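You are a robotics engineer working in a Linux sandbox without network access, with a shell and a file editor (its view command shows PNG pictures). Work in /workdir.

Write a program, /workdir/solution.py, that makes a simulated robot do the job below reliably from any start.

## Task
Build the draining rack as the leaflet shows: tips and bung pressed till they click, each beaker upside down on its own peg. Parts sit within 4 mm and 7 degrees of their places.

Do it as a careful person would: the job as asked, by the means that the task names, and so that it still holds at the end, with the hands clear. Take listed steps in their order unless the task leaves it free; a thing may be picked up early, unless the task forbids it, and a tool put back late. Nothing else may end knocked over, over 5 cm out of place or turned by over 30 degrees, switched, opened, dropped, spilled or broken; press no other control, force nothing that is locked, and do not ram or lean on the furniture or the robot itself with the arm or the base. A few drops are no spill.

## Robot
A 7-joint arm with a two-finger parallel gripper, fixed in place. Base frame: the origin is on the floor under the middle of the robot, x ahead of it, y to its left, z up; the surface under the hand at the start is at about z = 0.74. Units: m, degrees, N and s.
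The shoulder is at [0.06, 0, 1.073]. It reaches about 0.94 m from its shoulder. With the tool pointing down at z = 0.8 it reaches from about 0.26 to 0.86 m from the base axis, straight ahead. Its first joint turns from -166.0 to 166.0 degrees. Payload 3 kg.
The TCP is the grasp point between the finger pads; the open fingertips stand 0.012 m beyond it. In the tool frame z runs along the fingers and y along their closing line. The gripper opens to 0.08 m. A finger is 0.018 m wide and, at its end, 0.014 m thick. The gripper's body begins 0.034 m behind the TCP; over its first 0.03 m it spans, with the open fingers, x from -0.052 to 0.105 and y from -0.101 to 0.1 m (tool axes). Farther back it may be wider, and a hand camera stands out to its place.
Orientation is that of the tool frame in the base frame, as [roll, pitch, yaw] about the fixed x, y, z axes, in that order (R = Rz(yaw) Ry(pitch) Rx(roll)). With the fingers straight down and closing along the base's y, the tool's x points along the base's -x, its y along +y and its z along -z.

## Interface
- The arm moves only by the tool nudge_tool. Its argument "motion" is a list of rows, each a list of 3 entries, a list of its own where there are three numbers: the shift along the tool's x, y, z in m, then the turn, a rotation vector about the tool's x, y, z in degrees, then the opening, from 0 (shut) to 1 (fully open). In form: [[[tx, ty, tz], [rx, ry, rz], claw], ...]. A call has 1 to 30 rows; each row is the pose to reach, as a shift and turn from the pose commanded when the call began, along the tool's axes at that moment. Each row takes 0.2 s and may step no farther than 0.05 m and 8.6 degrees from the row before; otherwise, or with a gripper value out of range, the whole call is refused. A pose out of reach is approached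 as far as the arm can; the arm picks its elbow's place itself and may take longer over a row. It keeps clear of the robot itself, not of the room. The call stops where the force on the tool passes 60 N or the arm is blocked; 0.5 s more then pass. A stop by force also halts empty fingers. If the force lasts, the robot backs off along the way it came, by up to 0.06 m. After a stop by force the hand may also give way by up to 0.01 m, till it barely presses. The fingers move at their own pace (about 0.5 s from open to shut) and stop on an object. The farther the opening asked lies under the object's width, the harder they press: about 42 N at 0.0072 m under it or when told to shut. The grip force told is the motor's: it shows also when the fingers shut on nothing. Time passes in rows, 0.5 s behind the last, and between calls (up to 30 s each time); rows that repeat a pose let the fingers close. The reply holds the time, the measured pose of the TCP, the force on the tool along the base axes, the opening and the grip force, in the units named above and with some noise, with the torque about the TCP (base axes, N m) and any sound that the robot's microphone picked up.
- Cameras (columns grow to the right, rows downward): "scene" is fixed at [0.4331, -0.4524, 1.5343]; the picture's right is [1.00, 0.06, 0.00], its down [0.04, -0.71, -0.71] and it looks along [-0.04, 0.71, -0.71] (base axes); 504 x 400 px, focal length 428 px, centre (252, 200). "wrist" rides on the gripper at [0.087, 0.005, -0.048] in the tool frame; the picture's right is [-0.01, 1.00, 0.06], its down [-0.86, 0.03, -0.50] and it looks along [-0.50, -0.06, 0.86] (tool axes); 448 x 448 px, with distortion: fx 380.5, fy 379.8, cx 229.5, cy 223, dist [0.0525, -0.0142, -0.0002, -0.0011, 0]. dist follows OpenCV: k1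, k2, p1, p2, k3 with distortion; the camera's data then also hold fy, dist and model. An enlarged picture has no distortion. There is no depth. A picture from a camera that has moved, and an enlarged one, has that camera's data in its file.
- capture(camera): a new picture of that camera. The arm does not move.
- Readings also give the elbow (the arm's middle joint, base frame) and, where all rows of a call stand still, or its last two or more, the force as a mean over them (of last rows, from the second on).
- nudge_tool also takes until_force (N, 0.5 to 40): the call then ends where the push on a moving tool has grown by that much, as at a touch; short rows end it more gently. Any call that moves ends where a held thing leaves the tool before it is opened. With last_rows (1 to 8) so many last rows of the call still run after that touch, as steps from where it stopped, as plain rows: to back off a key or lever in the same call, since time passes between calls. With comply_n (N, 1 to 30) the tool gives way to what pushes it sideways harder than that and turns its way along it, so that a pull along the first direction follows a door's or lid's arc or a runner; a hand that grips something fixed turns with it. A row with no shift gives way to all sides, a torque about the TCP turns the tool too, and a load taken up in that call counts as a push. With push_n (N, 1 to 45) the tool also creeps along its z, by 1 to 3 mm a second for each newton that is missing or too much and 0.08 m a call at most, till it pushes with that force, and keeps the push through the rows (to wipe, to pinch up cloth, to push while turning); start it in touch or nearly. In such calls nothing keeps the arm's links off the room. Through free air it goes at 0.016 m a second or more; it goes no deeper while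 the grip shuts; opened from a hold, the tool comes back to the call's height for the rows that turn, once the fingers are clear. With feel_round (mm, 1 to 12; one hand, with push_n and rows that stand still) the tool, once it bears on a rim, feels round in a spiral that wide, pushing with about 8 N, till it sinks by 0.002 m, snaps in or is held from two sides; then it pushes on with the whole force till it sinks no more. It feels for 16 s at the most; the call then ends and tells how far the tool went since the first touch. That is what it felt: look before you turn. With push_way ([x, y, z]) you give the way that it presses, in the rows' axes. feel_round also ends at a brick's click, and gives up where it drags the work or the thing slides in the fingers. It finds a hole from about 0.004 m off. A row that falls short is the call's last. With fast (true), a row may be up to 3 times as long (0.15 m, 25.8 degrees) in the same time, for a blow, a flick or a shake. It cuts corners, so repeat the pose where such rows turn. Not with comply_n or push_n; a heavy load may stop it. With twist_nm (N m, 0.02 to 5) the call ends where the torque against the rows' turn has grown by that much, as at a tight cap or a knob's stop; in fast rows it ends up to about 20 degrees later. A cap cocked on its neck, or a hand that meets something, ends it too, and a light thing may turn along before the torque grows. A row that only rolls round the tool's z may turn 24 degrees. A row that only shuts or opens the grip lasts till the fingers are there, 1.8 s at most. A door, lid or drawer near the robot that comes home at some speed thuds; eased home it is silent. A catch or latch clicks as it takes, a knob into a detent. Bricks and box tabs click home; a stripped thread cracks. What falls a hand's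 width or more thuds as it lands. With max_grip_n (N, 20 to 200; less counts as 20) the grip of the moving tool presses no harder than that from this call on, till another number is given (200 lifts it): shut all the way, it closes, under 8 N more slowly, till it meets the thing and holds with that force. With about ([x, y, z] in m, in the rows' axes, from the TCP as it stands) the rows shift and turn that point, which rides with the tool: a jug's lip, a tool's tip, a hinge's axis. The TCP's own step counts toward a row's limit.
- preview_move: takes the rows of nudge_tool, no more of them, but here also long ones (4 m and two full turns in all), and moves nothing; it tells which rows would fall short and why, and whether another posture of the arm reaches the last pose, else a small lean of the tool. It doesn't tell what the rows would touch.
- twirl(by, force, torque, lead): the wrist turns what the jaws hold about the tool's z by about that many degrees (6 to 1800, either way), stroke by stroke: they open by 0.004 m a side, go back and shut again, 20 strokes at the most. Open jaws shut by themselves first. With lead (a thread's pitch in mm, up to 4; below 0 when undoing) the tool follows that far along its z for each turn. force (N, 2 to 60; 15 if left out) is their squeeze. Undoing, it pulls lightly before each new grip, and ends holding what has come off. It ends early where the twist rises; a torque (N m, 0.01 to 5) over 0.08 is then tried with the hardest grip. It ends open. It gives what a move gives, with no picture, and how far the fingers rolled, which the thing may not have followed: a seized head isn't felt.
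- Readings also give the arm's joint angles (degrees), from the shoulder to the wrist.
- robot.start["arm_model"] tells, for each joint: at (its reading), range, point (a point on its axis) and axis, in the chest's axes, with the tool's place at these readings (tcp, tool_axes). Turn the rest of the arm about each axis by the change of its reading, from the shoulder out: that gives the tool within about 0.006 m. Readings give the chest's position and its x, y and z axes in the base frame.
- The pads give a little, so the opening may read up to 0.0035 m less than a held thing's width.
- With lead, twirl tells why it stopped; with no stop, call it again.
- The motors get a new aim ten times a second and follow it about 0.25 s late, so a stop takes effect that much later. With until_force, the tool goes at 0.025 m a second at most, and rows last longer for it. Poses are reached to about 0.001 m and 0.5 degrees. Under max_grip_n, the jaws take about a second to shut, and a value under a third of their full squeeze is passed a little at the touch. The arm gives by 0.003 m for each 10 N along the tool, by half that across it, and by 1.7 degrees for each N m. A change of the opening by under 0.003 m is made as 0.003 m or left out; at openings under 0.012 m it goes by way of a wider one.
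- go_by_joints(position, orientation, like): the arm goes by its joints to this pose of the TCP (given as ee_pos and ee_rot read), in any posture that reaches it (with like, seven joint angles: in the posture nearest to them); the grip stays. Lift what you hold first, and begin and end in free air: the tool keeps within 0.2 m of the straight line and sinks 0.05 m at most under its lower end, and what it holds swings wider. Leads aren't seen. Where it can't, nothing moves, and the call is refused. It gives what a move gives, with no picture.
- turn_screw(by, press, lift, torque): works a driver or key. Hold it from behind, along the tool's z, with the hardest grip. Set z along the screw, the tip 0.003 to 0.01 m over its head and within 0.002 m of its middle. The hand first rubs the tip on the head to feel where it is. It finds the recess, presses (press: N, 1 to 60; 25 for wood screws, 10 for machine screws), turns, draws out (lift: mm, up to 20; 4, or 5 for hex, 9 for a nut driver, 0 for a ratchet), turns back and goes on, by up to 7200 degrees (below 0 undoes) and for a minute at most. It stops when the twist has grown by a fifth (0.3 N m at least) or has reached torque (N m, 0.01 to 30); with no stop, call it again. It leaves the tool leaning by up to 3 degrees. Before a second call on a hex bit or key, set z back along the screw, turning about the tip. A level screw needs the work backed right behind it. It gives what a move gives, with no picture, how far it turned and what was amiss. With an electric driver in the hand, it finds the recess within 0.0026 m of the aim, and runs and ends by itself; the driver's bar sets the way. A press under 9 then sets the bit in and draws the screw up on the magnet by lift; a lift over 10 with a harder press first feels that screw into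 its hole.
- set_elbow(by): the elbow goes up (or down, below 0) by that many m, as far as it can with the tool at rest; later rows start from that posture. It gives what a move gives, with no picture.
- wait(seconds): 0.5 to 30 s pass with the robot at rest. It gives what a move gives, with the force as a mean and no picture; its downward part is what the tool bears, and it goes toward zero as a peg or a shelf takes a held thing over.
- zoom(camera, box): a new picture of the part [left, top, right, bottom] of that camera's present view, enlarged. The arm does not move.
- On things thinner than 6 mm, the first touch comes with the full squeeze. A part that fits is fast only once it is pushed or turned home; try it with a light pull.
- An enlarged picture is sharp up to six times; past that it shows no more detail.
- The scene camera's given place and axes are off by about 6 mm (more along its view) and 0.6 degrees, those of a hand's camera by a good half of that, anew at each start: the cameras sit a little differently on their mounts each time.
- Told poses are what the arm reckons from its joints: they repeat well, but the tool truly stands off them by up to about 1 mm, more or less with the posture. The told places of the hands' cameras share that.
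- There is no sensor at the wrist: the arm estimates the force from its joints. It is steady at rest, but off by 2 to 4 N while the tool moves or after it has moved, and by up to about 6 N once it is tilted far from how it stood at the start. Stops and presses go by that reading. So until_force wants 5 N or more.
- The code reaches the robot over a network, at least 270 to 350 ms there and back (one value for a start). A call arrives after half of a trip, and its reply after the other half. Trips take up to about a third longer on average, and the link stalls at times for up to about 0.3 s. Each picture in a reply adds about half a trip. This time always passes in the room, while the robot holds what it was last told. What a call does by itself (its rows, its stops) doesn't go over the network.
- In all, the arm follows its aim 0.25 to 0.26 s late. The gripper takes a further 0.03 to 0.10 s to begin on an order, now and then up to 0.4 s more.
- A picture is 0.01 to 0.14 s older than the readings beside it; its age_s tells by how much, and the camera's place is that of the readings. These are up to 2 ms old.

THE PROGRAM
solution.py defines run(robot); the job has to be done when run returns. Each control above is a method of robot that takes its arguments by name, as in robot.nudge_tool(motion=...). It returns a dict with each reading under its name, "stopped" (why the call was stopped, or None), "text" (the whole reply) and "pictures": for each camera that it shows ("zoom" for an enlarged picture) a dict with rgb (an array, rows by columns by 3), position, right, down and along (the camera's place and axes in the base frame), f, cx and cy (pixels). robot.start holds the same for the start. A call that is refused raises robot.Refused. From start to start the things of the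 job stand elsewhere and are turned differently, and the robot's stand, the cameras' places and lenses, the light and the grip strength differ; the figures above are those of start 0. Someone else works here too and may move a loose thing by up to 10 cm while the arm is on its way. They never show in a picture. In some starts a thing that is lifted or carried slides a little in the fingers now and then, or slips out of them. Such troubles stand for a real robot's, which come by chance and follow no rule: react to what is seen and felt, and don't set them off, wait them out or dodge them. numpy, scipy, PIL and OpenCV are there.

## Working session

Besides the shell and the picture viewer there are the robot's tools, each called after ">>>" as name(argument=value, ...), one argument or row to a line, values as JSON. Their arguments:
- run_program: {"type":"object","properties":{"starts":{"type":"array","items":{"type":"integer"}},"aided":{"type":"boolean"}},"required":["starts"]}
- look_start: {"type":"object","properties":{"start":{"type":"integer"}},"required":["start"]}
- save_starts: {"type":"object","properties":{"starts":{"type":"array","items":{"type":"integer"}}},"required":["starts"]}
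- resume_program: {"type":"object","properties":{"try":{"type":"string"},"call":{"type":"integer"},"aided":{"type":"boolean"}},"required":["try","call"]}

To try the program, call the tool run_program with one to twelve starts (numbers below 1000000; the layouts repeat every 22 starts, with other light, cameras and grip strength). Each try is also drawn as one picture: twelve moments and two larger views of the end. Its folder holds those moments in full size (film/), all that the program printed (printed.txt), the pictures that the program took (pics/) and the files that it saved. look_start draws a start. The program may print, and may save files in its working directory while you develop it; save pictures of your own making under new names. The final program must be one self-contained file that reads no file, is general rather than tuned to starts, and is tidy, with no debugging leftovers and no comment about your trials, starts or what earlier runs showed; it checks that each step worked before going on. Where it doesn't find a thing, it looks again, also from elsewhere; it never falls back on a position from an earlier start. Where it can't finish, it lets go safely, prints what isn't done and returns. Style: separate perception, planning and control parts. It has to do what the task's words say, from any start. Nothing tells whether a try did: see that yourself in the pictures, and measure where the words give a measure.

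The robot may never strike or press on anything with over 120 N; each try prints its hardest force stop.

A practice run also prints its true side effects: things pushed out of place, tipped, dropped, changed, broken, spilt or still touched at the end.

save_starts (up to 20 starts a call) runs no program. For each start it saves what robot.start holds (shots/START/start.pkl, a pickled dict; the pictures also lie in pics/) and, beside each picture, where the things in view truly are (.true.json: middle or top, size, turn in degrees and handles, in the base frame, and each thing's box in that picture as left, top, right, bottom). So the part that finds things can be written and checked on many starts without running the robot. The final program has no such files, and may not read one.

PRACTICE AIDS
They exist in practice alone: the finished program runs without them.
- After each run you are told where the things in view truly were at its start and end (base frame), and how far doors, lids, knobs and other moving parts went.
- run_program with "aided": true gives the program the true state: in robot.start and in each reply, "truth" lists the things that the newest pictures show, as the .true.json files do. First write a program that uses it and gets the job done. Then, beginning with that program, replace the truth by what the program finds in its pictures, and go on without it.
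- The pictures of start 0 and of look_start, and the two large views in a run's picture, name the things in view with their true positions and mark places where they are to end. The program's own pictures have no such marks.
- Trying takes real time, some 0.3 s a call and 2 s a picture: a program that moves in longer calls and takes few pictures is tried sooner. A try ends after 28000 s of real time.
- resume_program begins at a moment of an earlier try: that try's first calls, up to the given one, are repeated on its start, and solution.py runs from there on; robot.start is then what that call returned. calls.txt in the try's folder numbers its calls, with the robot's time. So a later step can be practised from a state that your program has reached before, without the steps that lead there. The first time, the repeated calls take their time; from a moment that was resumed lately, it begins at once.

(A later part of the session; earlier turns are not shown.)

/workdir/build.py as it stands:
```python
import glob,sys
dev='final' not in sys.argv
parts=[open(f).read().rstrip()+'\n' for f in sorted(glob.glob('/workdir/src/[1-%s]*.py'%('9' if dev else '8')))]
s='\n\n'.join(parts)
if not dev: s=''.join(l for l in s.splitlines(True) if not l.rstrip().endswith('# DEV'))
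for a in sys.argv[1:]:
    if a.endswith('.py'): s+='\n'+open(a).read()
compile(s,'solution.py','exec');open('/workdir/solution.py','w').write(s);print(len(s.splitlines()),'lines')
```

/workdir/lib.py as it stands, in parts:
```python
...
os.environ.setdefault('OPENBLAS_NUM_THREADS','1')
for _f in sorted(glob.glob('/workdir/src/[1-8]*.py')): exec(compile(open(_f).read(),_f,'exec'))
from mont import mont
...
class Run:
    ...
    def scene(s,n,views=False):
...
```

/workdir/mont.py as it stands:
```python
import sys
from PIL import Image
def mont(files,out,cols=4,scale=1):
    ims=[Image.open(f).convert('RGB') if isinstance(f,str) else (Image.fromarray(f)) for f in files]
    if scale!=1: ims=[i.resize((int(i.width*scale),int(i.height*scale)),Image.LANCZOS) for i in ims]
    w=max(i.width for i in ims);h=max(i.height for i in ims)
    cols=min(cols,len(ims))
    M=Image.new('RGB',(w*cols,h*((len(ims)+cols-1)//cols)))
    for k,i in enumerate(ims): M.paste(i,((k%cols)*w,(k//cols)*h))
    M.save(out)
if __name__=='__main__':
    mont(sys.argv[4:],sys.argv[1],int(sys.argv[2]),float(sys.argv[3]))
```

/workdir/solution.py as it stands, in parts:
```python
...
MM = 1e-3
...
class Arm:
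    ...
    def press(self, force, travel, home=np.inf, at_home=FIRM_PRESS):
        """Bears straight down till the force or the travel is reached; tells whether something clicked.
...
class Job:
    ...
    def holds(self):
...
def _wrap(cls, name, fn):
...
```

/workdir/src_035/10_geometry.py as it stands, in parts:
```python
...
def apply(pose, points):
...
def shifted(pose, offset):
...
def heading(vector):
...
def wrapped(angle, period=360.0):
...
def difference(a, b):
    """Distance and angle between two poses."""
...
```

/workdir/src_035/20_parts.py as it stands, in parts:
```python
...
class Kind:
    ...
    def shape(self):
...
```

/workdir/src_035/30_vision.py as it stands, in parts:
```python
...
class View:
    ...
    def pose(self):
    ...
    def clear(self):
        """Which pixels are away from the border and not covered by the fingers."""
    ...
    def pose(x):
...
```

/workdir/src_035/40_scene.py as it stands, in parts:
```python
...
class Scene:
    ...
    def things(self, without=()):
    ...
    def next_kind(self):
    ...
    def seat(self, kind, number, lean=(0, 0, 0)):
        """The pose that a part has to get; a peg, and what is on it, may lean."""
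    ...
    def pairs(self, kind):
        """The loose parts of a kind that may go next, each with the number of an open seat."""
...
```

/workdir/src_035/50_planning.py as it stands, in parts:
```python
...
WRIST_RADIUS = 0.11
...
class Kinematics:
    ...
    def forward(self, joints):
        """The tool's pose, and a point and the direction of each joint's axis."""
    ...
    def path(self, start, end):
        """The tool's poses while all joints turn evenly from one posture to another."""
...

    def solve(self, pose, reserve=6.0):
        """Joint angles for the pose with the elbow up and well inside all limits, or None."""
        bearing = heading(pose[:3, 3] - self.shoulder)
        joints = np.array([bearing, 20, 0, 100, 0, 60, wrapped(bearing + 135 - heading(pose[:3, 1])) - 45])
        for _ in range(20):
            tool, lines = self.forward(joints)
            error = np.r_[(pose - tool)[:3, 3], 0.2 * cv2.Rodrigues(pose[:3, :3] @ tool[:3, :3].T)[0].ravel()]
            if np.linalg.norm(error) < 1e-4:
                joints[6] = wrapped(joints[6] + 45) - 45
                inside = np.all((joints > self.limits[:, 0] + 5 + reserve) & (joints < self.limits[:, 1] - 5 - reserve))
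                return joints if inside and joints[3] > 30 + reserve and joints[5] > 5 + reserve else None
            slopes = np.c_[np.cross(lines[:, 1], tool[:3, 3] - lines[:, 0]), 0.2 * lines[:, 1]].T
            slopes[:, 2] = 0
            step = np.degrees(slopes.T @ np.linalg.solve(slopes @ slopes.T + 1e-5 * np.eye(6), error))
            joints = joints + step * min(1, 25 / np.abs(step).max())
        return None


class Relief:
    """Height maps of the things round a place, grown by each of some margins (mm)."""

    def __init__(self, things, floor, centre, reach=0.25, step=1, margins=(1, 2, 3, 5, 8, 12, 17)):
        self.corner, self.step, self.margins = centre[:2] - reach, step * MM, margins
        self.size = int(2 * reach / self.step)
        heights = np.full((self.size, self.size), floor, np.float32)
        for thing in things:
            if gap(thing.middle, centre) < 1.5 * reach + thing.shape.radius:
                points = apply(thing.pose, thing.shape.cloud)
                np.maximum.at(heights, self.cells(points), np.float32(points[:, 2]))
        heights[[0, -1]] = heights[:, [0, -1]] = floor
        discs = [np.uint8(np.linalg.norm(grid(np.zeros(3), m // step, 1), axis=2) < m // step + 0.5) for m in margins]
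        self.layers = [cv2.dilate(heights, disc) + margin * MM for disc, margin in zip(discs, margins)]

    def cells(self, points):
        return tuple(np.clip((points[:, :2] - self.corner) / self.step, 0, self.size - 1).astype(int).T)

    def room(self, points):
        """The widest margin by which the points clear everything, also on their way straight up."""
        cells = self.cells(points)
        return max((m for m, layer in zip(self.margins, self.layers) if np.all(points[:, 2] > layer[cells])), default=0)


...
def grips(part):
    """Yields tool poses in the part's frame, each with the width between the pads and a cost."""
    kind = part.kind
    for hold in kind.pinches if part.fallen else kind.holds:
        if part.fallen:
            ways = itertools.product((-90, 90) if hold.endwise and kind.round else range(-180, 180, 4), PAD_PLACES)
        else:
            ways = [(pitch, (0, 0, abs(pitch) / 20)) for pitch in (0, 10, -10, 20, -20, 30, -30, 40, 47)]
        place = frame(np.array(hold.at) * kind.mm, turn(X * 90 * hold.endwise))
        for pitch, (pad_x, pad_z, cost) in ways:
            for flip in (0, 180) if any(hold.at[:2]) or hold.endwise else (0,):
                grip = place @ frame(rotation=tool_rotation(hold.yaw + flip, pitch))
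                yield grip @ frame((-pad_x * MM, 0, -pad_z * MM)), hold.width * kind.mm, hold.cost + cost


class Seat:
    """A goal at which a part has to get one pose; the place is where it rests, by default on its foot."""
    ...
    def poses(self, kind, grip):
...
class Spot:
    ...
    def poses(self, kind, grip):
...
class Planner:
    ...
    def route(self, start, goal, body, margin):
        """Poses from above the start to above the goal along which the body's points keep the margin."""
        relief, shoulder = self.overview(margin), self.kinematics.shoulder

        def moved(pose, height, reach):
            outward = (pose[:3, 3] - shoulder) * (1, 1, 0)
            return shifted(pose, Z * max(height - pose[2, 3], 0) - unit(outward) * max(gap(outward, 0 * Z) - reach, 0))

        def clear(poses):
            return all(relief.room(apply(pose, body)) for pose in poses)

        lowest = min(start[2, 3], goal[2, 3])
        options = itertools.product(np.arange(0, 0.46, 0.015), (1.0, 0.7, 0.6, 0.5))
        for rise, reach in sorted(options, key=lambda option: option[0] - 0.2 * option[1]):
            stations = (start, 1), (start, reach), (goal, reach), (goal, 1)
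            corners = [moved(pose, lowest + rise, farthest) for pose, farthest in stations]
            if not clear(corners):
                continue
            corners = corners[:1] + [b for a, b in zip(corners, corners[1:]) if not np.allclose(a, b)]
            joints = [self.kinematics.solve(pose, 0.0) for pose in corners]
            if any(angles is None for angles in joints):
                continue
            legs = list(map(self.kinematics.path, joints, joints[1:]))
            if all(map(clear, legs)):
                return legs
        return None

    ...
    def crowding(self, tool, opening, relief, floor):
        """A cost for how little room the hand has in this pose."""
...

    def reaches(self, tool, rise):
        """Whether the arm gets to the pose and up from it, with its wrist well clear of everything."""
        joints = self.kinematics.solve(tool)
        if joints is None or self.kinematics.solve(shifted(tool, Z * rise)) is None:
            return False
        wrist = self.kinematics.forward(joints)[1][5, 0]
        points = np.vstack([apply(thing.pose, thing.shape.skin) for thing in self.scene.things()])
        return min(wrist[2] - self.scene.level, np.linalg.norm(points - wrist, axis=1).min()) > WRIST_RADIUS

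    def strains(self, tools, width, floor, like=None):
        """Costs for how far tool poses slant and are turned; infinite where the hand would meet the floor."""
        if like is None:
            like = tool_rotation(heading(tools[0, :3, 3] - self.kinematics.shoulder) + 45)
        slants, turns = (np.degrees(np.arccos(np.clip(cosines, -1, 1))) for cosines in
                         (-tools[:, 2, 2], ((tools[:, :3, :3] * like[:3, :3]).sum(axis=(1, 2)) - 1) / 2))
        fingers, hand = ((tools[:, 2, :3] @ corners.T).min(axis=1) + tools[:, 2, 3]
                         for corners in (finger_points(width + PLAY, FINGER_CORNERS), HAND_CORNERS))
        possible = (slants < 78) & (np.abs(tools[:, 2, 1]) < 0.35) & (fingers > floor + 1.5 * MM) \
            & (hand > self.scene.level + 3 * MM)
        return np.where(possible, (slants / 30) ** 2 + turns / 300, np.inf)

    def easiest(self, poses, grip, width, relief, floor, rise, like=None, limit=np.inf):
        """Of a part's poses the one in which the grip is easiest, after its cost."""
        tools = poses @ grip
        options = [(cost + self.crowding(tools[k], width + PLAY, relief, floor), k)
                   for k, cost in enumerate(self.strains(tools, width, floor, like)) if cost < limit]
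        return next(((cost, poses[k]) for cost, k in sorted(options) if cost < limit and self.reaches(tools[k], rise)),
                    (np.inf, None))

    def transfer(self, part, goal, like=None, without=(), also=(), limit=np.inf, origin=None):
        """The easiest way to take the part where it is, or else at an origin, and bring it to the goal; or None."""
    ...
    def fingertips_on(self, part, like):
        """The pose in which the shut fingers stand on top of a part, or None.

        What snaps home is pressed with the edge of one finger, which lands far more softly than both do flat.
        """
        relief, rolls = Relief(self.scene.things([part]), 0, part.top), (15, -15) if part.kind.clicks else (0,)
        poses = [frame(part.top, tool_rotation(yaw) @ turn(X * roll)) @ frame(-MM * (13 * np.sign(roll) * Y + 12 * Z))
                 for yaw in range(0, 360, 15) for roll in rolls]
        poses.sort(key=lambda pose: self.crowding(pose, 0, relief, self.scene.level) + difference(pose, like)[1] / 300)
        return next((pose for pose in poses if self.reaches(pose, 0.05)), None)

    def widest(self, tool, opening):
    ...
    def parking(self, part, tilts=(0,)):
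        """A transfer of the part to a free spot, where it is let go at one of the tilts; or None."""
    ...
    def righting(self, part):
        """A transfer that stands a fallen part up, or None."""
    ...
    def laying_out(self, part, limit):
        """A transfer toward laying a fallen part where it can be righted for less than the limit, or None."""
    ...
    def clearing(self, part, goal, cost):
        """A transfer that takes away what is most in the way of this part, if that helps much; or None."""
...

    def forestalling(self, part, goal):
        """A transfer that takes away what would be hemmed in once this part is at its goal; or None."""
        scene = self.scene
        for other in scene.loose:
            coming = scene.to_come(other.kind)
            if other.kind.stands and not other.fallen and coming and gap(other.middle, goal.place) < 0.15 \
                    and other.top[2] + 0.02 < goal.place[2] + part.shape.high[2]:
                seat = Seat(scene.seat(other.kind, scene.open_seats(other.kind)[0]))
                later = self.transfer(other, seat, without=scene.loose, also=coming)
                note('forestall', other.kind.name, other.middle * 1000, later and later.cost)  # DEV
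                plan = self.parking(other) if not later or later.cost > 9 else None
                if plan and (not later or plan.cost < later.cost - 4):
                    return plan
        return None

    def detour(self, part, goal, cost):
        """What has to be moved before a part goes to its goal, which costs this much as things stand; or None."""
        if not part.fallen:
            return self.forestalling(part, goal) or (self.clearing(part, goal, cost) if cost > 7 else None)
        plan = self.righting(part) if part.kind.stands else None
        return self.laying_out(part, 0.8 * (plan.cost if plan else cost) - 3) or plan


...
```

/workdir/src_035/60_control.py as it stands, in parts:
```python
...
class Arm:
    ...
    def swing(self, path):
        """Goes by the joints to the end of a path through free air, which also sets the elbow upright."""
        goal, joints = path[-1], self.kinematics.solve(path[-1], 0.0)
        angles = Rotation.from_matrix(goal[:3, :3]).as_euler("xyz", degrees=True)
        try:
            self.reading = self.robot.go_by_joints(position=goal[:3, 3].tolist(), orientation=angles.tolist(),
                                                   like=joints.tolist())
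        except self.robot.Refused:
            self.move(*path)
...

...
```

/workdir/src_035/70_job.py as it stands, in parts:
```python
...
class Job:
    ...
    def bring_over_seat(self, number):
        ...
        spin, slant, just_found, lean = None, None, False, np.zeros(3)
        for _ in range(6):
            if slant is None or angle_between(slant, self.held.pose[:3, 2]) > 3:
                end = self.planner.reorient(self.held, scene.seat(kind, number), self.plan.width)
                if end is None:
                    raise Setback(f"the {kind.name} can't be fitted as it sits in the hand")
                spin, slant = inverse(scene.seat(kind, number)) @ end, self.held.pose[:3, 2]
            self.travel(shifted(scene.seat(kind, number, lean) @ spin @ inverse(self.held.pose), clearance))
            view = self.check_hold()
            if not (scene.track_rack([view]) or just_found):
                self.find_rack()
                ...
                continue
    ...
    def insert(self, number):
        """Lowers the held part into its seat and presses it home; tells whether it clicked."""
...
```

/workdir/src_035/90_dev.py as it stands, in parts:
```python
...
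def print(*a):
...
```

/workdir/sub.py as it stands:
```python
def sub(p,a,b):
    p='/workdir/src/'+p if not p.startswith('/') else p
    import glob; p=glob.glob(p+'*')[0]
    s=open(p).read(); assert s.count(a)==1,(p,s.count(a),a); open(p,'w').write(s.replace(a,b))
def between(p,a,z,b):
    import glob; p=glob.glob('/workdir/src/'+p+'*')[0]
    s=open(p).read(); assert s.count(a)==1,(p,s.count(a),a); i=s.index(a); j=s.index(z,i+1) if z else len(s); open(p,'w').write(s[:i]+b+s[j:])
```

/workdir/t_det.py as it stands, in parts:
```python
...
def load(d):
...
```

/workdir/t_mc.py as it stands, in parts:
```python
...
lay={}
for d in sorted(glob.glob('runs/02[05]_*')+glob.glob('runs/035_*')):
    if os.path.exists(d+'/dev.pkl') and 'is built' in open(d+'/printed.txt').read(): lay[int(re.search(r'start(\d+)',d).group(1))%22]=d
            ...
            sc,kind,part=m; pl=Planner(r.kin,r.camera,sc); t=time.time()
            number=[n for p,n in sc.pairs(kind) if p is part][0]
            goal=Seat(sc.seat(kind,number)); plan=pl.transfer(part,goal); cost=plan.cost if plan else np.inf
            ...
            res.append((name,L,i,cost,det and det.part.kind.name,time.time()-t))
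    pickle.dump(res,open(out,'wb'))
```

```bash
cd /workdir && cat > /tmp/e1.py <<'EOF'
import sys; sys.path.insert(0,'/workdir')
from sub import *
between('50','    def solve(self, pose, reserve=6.0):','\n\nclass Relief','''    def solve(self, pose, reserve=6.0, swivel=False):
        """Joint angles for the pose, well inside all limits, or None.

        Unless it may swivel, the elbow stays upright, and the wrist has to stay bent.
        """
        bearing = heading(pose[:3, 3] - self.shoulder)
        joints = np.array([bearing, 20, 0, 100, 0, 60, wrapped(bearing + 135 - heading(pose[:3, 1])) - 45])
        weights = (1, 1, 1, 1, 0.4, 1, 1) if swivel else (1, 1, 0, 1, 1, 1, 1)
        for _ in range(20):
            tool, lines = self.forward(joints)
            error = np.r_[(pose - tool)[:3, 3], 0.2 * cv2.Rodrigues(pose[:3, :3] @ tool[:3, :3].T)[0].ravel()]
            if np.linalg.norm(error) < 1e-4:
                joints[6] = wrapped(joints[6] + 45) - 45
                inside = np.all((joints > self.limits[:, 0] + 5 + reserve) & (joints < self.limits[:, 1] - 5 - reserve))
                suits = joints[5] < 20 if swivel else joints[5] > 5 + reserve
                return joints if inside and suits and joints[3] > 30 + reserve else None
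            slopes = np.c_[np.cross(lines[:, 1], tool[:3, 3] - lines[:, 0]), 0.2 * lines[:, 1]].T * weights
            step = weights * np.degrees(slopes.T @ np.linalg.solve(slopes @ slopes.T + 1e-5 * np.eye(6), error))
            joints = joints + step * min(1, 25 / np.abs(step).max())
        return None

    def posture(self, pose, reserve=0.0):
        """Joint angles for the pose, with the elbow upright if that can be; or None."""
        joints = self.solve(pose, reserve)
        return self.solve(pose, reserve, swivel=True) if joints is None else joints
''')
sub('50','joints = [self.kinematics.solve(pose, 0.0) for pose in corners]','joints = [self.kinematics.posture(pose) for pose in corners]')
sub('60','self.kinematics.solve(path[-1], 0.0)','self.kinematics.posture(path[-1])')
between('50','    def reaches(self, tool, rise):','    def strains(','''    def awkwardness(self, tool, rise):
        """A cost for the arm's posture; infinite unless it gets to the pose and up from it with its wrist clear."""
        joints = self.kinematics.posture(tool, 6.0)
        if joints is None or self.kinematics.posture(shifted(tool, Z * rise), 6.0) is None:
            return np.inf
        wrist = self.kinematics.forward(joints)[1][5, 0]
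        points = np.vstack([apply(thing.pose, thing.shape.skin) for thing in self.scene.things()])
        if min(wrist[2] - self.scene.level, np.linalg.norm(points - wrist, axis=1).min()) < WRIST_RADIUS:
            return np.inf
        return 5 * (joints[5] < 11 or abs(joints[2]) > 1 or abs(joints[4]) > 120)

''')
sub('50','''        return next(((cost, poses[k]) for cost, k in sorted(options) if cost < limit and self.reaches(tools[k], rise)),
                    (np.inf, None))
''','''        best = np.inf, None
        for cost, k in sorted(options):
            if cost < limit and (total := cost + self.awkwardness(tools[k], rise)) < limit:
                best, limit = (total, poses[k]), total
        return best
''')
sub('50','''        poses.sort(key=lambda pose: self.crowding(pose, 0, relief, self.scene.level) + difference(pose, like)[1] / 300)
        return next((pose for pose in poses if self.reaches(pose, 0.05)), None)
''','''        costs = [self.crowding(pose, 0, relief, self.scene.level) + self.awkwardness(pose, 0.05)
                 + difference(pose, like)[1] / 300 for pose in poses]
        return poses[np.argmin(costs)] if min(costs) < np.inf else None
''')
sub('50','''    def forestalling(self, part, goal):''','''    def bringing_out(self, part, cost):
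        """A transfer of a hemmed-in part to where it can be gripped anew, if that is much easier; or None."""
        plan = self.parking(part) if part.kind.stands and cost > 12 else None
        return plan if plan and plan.cost < cost - 5 else None

    def forestalling(self, part, goal):''')
sub('50','''        if not part.fallen:
            return self.forestalling(part, goal) or (self.clearing(part, goal, cost) if cost > 7 else None)
        plan = self.righting(part) if part.kind.stands else None
        return self.laying_out(part, 0.8 * (plan.cost if plan else cost) - 3) or plan
''','''        if part.fallen:
            plan = self.righting(part) if part.kind.stands else None
            return self.laying_out(part, 0.8 * (plan.cost if plan else cost) - 3) or plan
        plan = self.forestalling(part, goal)
        return plan if plan or cost < 7 else self.clearing(part, goal, cost) or self.bringing_out(part, cost)
''')
EOF
python3 /tmp/e1.py && grep -n "reaches(" src/*.py
python3 - <<'EOF'
s=open('/workdir/t_mc.py').read()
i=s.index("            number=[n for"); j=s.index("    pickle.dump")
s=s[:i]+'''            dets=[]
            for _ in range(6):
                number=[n for p,n in sc.pairs(kind) if p is part][0]
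                goal=Seat(sc.seat(kind,number)); plan=pl.transfer(part,goal); cost=plan.cost if plan else np.inf
                det=pl.detour(part,goal,cost) if cost>7 and len(dets)<5 else None
                if not det: break
                dets.append((det.part.kind.name,round(det.cost))); det.part.pose=det.end
            res.append((name,L,i,cost,dets,time.time()-t))
'''+s[j:]
open('/workdir/t_mc.py','w').write(s)
EOF
cat > mcs.py <<'EOF'
import pickle,numpy as np,sys
R=pickle.load(open('/tmp/mc0.pkl','rb'))+pickle.load(open('/tmp/mc1.pkl','rb'))
print('layouts',sorted({r[1] for r in R}))
for k in dict.fromkeys(r[0] for r in R):
    a=[r for r in R if r[0]==k]
    print(k,len(a),'detours',np.bincount([len(r[4]) for r in a]),'costly>12',[(r[1],r[2],round(r[3])) for r in a if 12<r[3]<np.inf],'none',[(r[1],r[2]) for r in a if r[3]==np.inf],'t %.1f'%max(r[5] for r in a))
    print('   self:',[(r[1],r[2],[c for _,c in r[4]],'%.0f'%r[3]) for r in a if any(n==k for n,_ in r[4])][:25])
EOF
(timeout 560 python3 t_mc.py dish,bung,grate,tip 12 0 /tmp/mc0.pkl > /tmp/mc0.txt 2>&1 &) ; timeout 560 python3 t_mc.py dish,bung,grate,tip 12 1 /tmp/mc1.pkl > /tmp/mc1.txt 2>&1; while pgrep -f t_mc.py >/dev/null; do sleep 2; pgrep -f "python3 t_mc.py" >/dev/null || break; [ $SECONDS -gt 560 ] && break; done; cat /tmp/mc0.txt /tmp/mc1.txt | tail -n 3; python3 mcs.py
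```

```text
layouts [0, 1, 2, 4, 6, 7, 8, 9, 11, 12, 13, 15, 17, 19, 21]
dish 174 detours [142  32] costly>12 [(15, 5, 14)] none [] t 4.8
   self: [(0, 0, [4], '3'), (0, 2, [4], '3'), (0, 3, [4], '3'), (0, 4, [4], '3'), (0, 5, [8], '3'), (0, 6, [4], '3'), (0, 7, [4], '3'), (0, 8, [6], '3'), (0, 9, [4], '3'), (0, 10, [4], '3'), (0, 11, [9], '3'), (4, 1, [10], '12'), (4, 2, [10], '1'), (4, 3, [10], '1'), (4, 4, [8], '1'), (4, 6, [10], '12'), (4, 7, [10], '1'), (4, 8, [10], '1'), (4, 9, [12], '5'), (6, 0, [4], '6'), (6, 1, [3], '3'), (6, 2, [5], '3'), (6, 3, [4], '3'), (6, 4, [4], '6'), (6, 5, [5], '3')]
bung 180 detours [141  38   1] costly>12 [] none [] t 7.5
   self: []
tip 180 detours [138  37   5] costly>12 [(0, 0, 12), (0, 5, 15), (0, 9, 14), (4, 8, 24), (4, 11, 18), (8, 3, 16), (8, 5, 12), (8, 8, 13), (1, 1, 15), (1, 5, 26), (1, 8, 19), (9, 4, 30), (11, 4, 16), (15, 0, 14), (15, 10, 12), (17, 1, 15), (21, 1, 13)] none [(9, 5)] t 20.6
   self: []
grate 168 detours [158  10] costly>12 [] none [] t 1.3
   self: []
```

```bash
cd /workdir && cat > t_reg.py <<'EOF'
import sys,glob
src=sys.argv[1]
code=open('/workdir/lib.py').read().replace("/workdir/src/","/workdir/%s/"%src)
exec(code)
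note=lambda *a:None
out={}
for d in sorted(glob.glob('runs/025_*')+glob.glob('runs/035_*')):
    r=Run(d); keep=r.states; seen=set()
    for st in keep:
        if st['n'] in seen or len(st['loose'])+len(st['fitted'])<20: continue
        seen.add(st['n']); r.states=[st]; sc=r.scene(st['n']); pl=Planner(r.kin,r.camera,sc)
        if len(sc.fitted)==20: continue
        kind=sc.next_kind(); part,number=sc.pairs(kind)[0]
        plan=pl.transfer(part,Seat(sc.seat(kind,number)))
        out[d,st['n'],kind.name]=plan and (plan.cost,part.pose@plan.grip)
pickle.dump(out,open('/tmp/reg_%s.pkl'%src,'wb'))
EOF
python3 t_reg.py src_035 > /tmp/a.txt 2>&1 & python3 t_reg.py src; wait; python3 - <<'EOF'
import pickle,numpy as np
a,b=(pickle.load(open('/tmp/reg_%s.pkl'%s,'rb')) for s in('src_035','src'))
print(len(a))
for k in a:
    if (a[k] is None)!=(b[k] is None) or (a[k] and not np.allclose(a[k][1],b[k][1])): print(k,a[k] and round(a[k][0],1),b[k] and round(b[k][0],1))
EOF
python3 build.py; sed -n '50,66p' runs/035_start52/calls.txt | cut -c1-120
```

```text
419
('runs/025_start38', 388, 'tip') 21.7 19.1
('runs/025_start38', 406, 'tip') 21.7 19.1
('runs/025_start38', 432, 'tip') 21.7 18.9
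('runs/025_start38', 451, 'tip') 21.7 18.9
('runs/025_start38', 477, 'tip') 21.7 18.9
('runs/035_start52', 63, 'dish') None 12.8
('runs/035_start52', 72, 'dish') None 12.8
('runs/035_start52', 81, 'dish') None 12.8
('runs/035_start52', 91, 'dish') None 13.0
('runs/035_start52', 101, 'dish') None 12.7
('runs/035_start52', 111, 'dish') None 12.8
2351 lines
50 121.7 s capture
51 155.1 s go_by_joints
52 155.4 s capture
53 158.5 s nudge_tool
54 158.8 s capture
55 161.2 s nudge_tool
56 165.3 s nudge_tool
57 165.7 s capture
58 169.4 s nudge_tool
59 169.7 s capture
60 173.4 s nudge_tool
61 173.7 s capture
62 177.4 s nudge_tool
63 177.8 s capture
64 190.3 s nudge_tool
65 196.3 s go_by_joints
66 196.7 s capture
```

>>> resume_program(
  try="035_start52",
  call=63,
)

```text
start 52: the program ran to its end; ended at 1301 s after 572 calls; force stops 0; side effects: none; picture: runs/036_start52/film.png
truly, at the start (base frame, m): rack base middle [0.558, 0.265, 0.747], turned -88.0 degrees; plate hoop middle [0.606, 0.036, 0.778], turned -99.0 degrees; plate hoop middle [0.599, -0.011, 0.778], turned -99.0 degrees; plate hoop middle [0.591, -0.057, 0.778], turned -99.0 degrees; cup peg middle [0.683, 0.011, 0.783], turned -99.0 degrees; red beaker middle [0.546, 0.507, 0.768], turned 64.0 degrees; cup peg middle [0.689, -0.026, 0.782], turned -145.0 degrees; blue beaker middle [0.546, 0.596, 0.768], turned -163.0 degrees; cup peg middle [0.666, -0.101, 0.783], turned -99.0 degrees; green beaker middle [0.532, 0.671, 0.768], turned -130.0 degrees; cup peg middle [0.657, -0.157, 0.783], turned -99.0 degrees; yellow beaker middle [0.46, 0.532, 0.768], turned 170.0 degrees; chopstick pot middle [0.429, 0.667, 0.773], turned 177.0 degrees; pot insert middle [0.615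, -0.163, 0.787], turned -2.0 degrees; sponge dish middle [0.483, -0.022, 0.747], turned -110.0 degrees; dish grate middle [0.492, -0.125, 0.752], turned 41.0 degrees
truly, at the end (base frame, m): rack base middle [0.558, 0.265, 0.747], turned -88.0 degrees; plate hoop middle [0.512, 0.398, 0.79], turned -88.0 degrees; plate hoop middle [0.513, 0.363, 0.79], turned -88.0 degrees; plate hoop middle [0.515, 0.328, 0.79], turned -88.0 degrees; red beaker middle [0.599, 0.377, 0.817], turned 112.0 degrees; blue beaker middle [0.602, 0.303, 0.817], turned 175.0 degrees; green beaker middle [0.603, 0.231, 0.817], turned 176.0 degrees; yellow beaker middle [0.607, 0.157, 0.817], turned 152.0 degrees; chopstick pot middle [0.517, 0.275, 0.784], turned 139.0 degrees; pot insert middle [0.518, 0.275, 0.799], turned 40.0 degrees; sponge dish middle [0.52, 0.19, 0.758], turned -88.0 degrees; dish grate middle [0.52, 0.19, 0.767], turned 92.0 degrees; drain bung middle [0.522, 0.129, 0.759], turned -94.0 degrees; leaflet middle [0.831, 0.191, 0.864], turned -79.0 degrees; parts tray middle [0.571, -0.058, 0.741], turned -99.0 degrees
The rack is built.
real 1238 s, cpu 206 s, 572 calls
```

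```bash
cd /workdir && awk '/TAKE dish/{f=1} f{print} /SEATED dish/{exit}' runs/036_start52/dev.txt | cut -c1-190; python3 tops.py runs/036*; cat tops.py | head -20; cat pr3.py
```

```text
 50 TAKE dish [522.   -9.7 746.1] Seat tilt 1>0 cost 12.6 pitch 0 w 2 real 260
 51   > nudge 29  t340 [512.5  57.6 906.1] F [-0.4  0.5 -0.9] w79.9 g0 j3 -31
 53   > nudge 10  t344 [498.4 -42.2 803.2] F [-1.3 -0.4 -0.7] w11.9 g0 j3 -21
 54 update dish True 2 [-0.5 -0.3  0.7] [-0.8  0.5 -0.2] q 0.70 z 3.5 tilt 0.3
 55   > nudge 4  t347 [498.7 -42.3 778.5] F [-0.9  0.7 -0.8] w11.9 g0 j3 -18
 56   > nudge 6 {'until_force': 8} t349 [498.4 -42.  759.5] F [-1.1  0.6 -0.5] w11.9 g0 j3 -14
 57 update dish True 3 [ 0.  -0.1 -0. ] [ 0.  -0.1  0.1] q 0.67 z 3.6 tilt 0.3
 58   > nudge 2 {'max_grip_n': 25} t351 [498.3 -41.9 759.5] F [-1.1  0.7 -0.3] w2.1 g25 j3 -14
 59   > nudge 5  t353 [497.8 -42.1 789.1] F [-0.7 -0.2 -1.7] w2.1 g25 j3 -20
 60 hand dish 0 w 2.1 r 0.68 | [-0.3  0.   0. ] [ 0.  -0.3  0.2] q 0.72 | [-0.5  0.   0.1] [-0.1 -0.3  0.3] q 0.73 | [ 0.3  0.1 -1.7] [-0.2 -2.5  0.2] q 0.79
 61   > nudge 10  t356 [509.7 151.8 792.7] F [ 0.1 -0.4 -1.4] w2.1 g25 j3 -14
 62 hand dish 0 w 2.1 r 0.68 | [ 0.1 -0.   0.1] [ 0.1 -0.1 -0.1] q 0.91 | [ 0.  -0.   0.1] [ 0.1 -0.1 -0.1] q 0.91 | [0.  0.  0.1] [ 0.  -0.3 -0.2] q 0.91
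 62 rack [-0.  -0.1  0.1] [-0. -0. -0.] q 0.75 s 0.12
 63   > nudge 1  t358 [509.6 151.8 789.4] F [ 0.2 -0.6 -0.3] w2.1 g24 j3 -14
 64   > nudge 8 {'until_force': 7} t360 [510.1 151.4 770.8] F [-1.1 -0.7  0.6] w2.1 g24 j3 -12 stopped in row 7: TOUCH
 64 touch [ 0.6 -0.5 -0.1] [ 0.  -0.   0.2]
 65   > nudge 2  t362 [510.1 151.4 770.8] F [-0.7 -0.5  0.2] w12.0 g0 j3 -12
 66   > nudge 2  t363 [510.1 151.4 770.8] F [-0.7 -0.5  0.2] w27.2 g0 j3 -12
 67   > nudge 6  t365 [509.8 151.4 819.7] F [-1.3  0.7 -1.5] w27.2 g0 j3 -16
 69   > nudge 2  t367 [509.5 152.3 849.3] F [-0.5  0.1 -1.3] w27.2 g0 j3 -18
 70   > go_by 0  t370 [507.1 217.3 929.5] F [ 0.5  0.  -1.1] w27.2 g0 j3 -2
 71 rack [-0.2  0.  -0. ] [0.  0.  0.1] q 0.71 s 1.00
 71 update dish True 2 [ 0.   0.3 -0.1] [-0.   0.3  0.1] q 0.67 z 14.9 tilt 0.3
 71 SEATED dish 0 True q 0.67 [ 0.6 -0.2  0.3] tilt 0.3
036_start52 bung g 38  [0.2 0.6 0.2] False (0.0 -0 ) (-0.3 14 ) (-0.9 29 ) (-1.8 37snap ) (-1.4 2 )
import sys,re,glob
for d in sys.argv[1:]:
    try: L=open(d+'/dev.txt').read().splitlines()
    except: continue
    kind=None
    for i,l in enumerate(L):
        if ' TAKE ' in l: kind=l.split()[2]
        if 'TOP PRESS' in l:
            out=[]
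            g=[re.search(r' g(\d+) ',x)[1] for x in L[i-25:i] if '> nudge' in x]
            for x in L[i+1:i+22]:
                m=re.search(r'> nudge.*? t\d+ \[(.*?)\] F \[(.*?)\]',x)
                if 'SEATED' in x: break
                if m: out.append((float(m[1].split()[2]),float(m[2].split()[2]),'snap' if 'snap' in x else '',(re.search(r'limit at (\d+)',x) or [0,''])[1]))
            z=out[2][0]
            print(d[5:],kind,'g',max(map(int,g)),l.split('PRESS')[1],*['(%.1f %.0f%s %s)'%(a-z,b,c,e) for a,b,c,e in out[2:-2][:10] if a-z<5])

import re
def brief(r,z0):
    m=re.search(r'limit at (\d+)',r['stopped'] or '')
    return '(%.1f %.0f/%.0f%s%s)'%(r['ee_pos'][2]*1000-z0,r['force'][2],np.hypot(*r['force'][:2]),' '+r['heard'] if r.get('heard') else '',' STOP'+m[1] if m else '')
class Spy:
    def __init__(s,r): s.r=r; s.start=r.start; s.Refused=r.Refused; s.z0=r.start['ee_pos'][2]*1000
    def nudge_tool(s,**k):
        r=s.r.nudge_tool(**k); print(brief(r,s.z0),end=' '); return r
def mkarm(robot):
    a=Arm.__new__(Arm); a.robot=Spy(robot); a.reading=robot.start; a.aim=a.pose; a.opening=0; print('g',robot.start['finger_force'],robot.start['ee_pos']); return a
def ramp(self,step,relieve=1,first=22,n=3):
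    rest=self.pose
    for _ in range(40):
        felt, moved = np.array(self.reading["force"]), (self.pose - rest)[:3, 3]
        if felt[2]>50: break
        relief = relieve*(0.1 * MM * felt - moved) * (1, 1, 0)
        goal = shifted(self.aim, relief - Z * max(step,min(4,0.3*(first-felt[2]))) * MM)
        through = self.send([between(self.aim, goal, (k+1)/n) for k in range(n)])
        if not through or self.clicked: break
        self.aim = goal
def thresh(a,base,top,tag,speeds=(40,50,60,70,80,90,100)):
    a.move(shifted(a.aim,Z*0.02)); a.move(shifted(top,Z*0.04))
    a.move(shifted(top,Z*0.01),speed=0.05); a.follow([shifted(top,-Z*0.012)],speed=0.025,until_force=7); dz=(a.pose-top)[2,3]; top=shifted(top,Z*dz)
    res=[]
    for v in speeds:
        out=[]
        for k in range(12):
            n=4; end=-(7+k*0.17)*MM
            a.move(shifted(top,Z*(end+n*v*0.2*MM)),speed=0.1)
            a.send([shifted(top,Z*(end+(n-1-i)*v*0.2*MM)) for i in range(n)])
            m=re.search(r'limit at (\d+)',a.reading['stopped'] or ''); out.append(int(m[1]) if m else 0)
            a.aim=a.aim if m else shifted(top,Z*end)
        res.append('%d:%d/%d'%(v,np.count_nonzero(out),max(out)))
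        if np.count_nonzero(out)>=3 or max(out)>80: break
    print(tag,'dz %.1f'%(dz*1000),*res)
    a.move(shifted(top,Z*0.03),speed=0.08)
```

View /workdir/runs/036_start52/film.png

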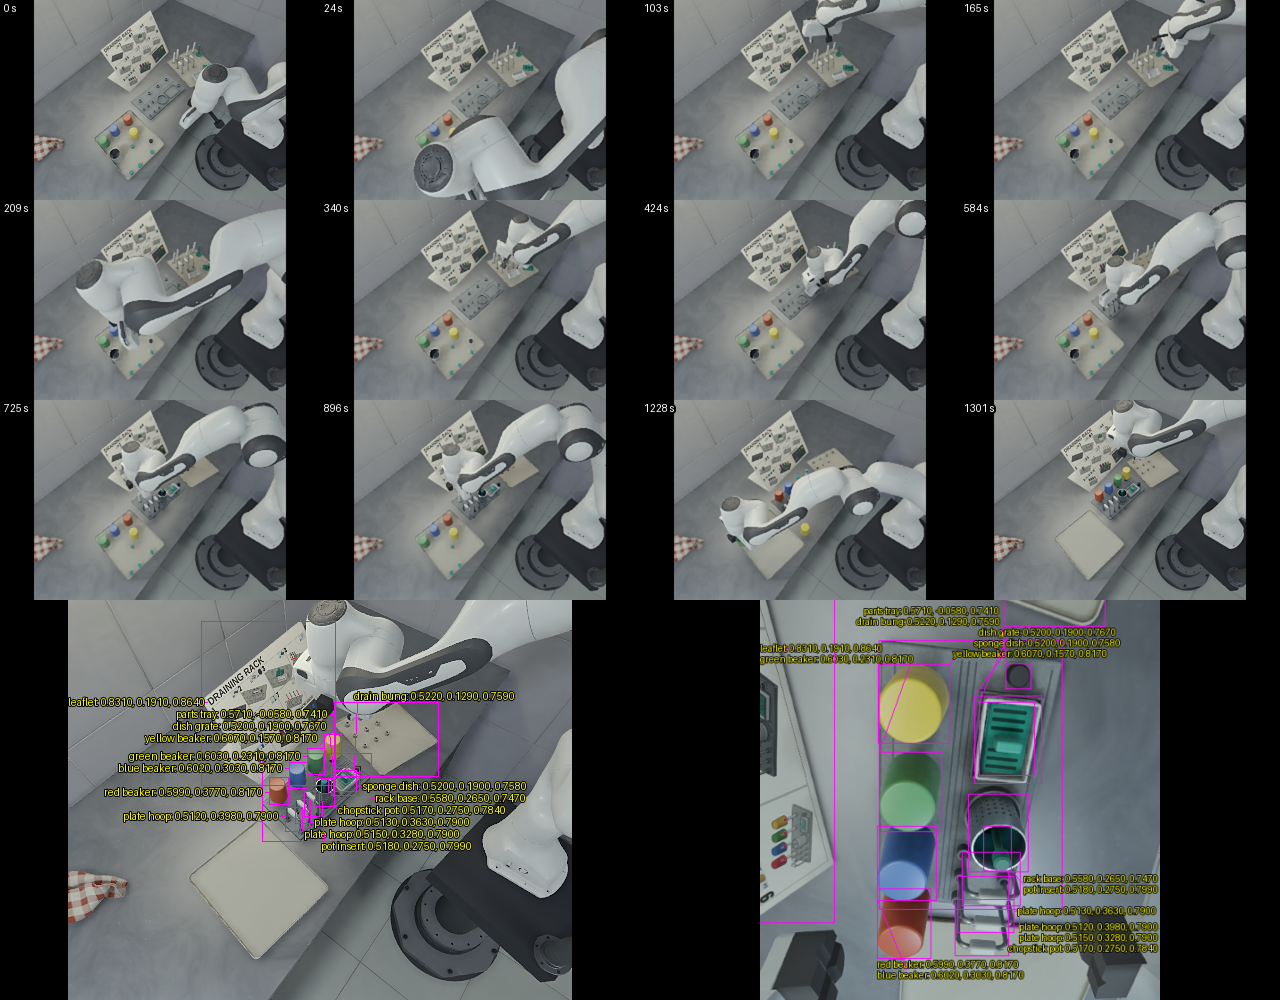

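```bash
cd /workdir && cat build.py && cat > force.py <<'EOF'

_done=set()
def _det(old,self,part,goal,cost):
    if part.kind.name in('dish','grate') and part.kind.name not in _done:
        _done.add(part.kind.name)
        keep=list(part.kind.holds)
        if part.kind.name=='dish': part.kind.holds[:]=keep[3:6]
        plan=self.parking(part); part.kind.holds[:]=keep
        if plan: return plan
    return old(self,part,goal,cost)
_wrap(Planner,'detour',_det)
def _ph(old,self,short):
    if self.held.kind.clicks: return self.arm.press(12,short+MM)
    return old(self,short)
_wrap(Job,'press_home',_ph)
EOF
python3 build.py force.py && tail -n 18 solution.py | head -n 5
```

```text
import glob,sys
dev='final' not in sys.argv
parts=[open(f).read().rstrip()+'\n' for f in sorted(glob.glob('/workdir/src/[1-%s]*.py'%('9' if dev else '8')))]
s='\n\n'.join(parts)
if not dev: s=''.join(l for l in s.splitlines(True) if not l.rstrip().endswith('# DEV'))
for a in sys.argv[1:]:
    if a.endswith('.py'): s+='\n'+open(a).read()
compile(s,'solution.py','exec');open('/workdir/solution.py','w').write(s);print(len(s.splitlines()),'lines')
2367 lines
    pickle.dump(dict(calls=_CALLS, states=_STATES, held=_HELD, start={k: v for k, v in robot.start.items()}), open('dev.pkl', 'wb'))
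    _print('real %.0f s, cpu %.0f s, %d calls' % (time.time() - _T0, time.process_time(), len(_CALLS)))


_done=set()
```

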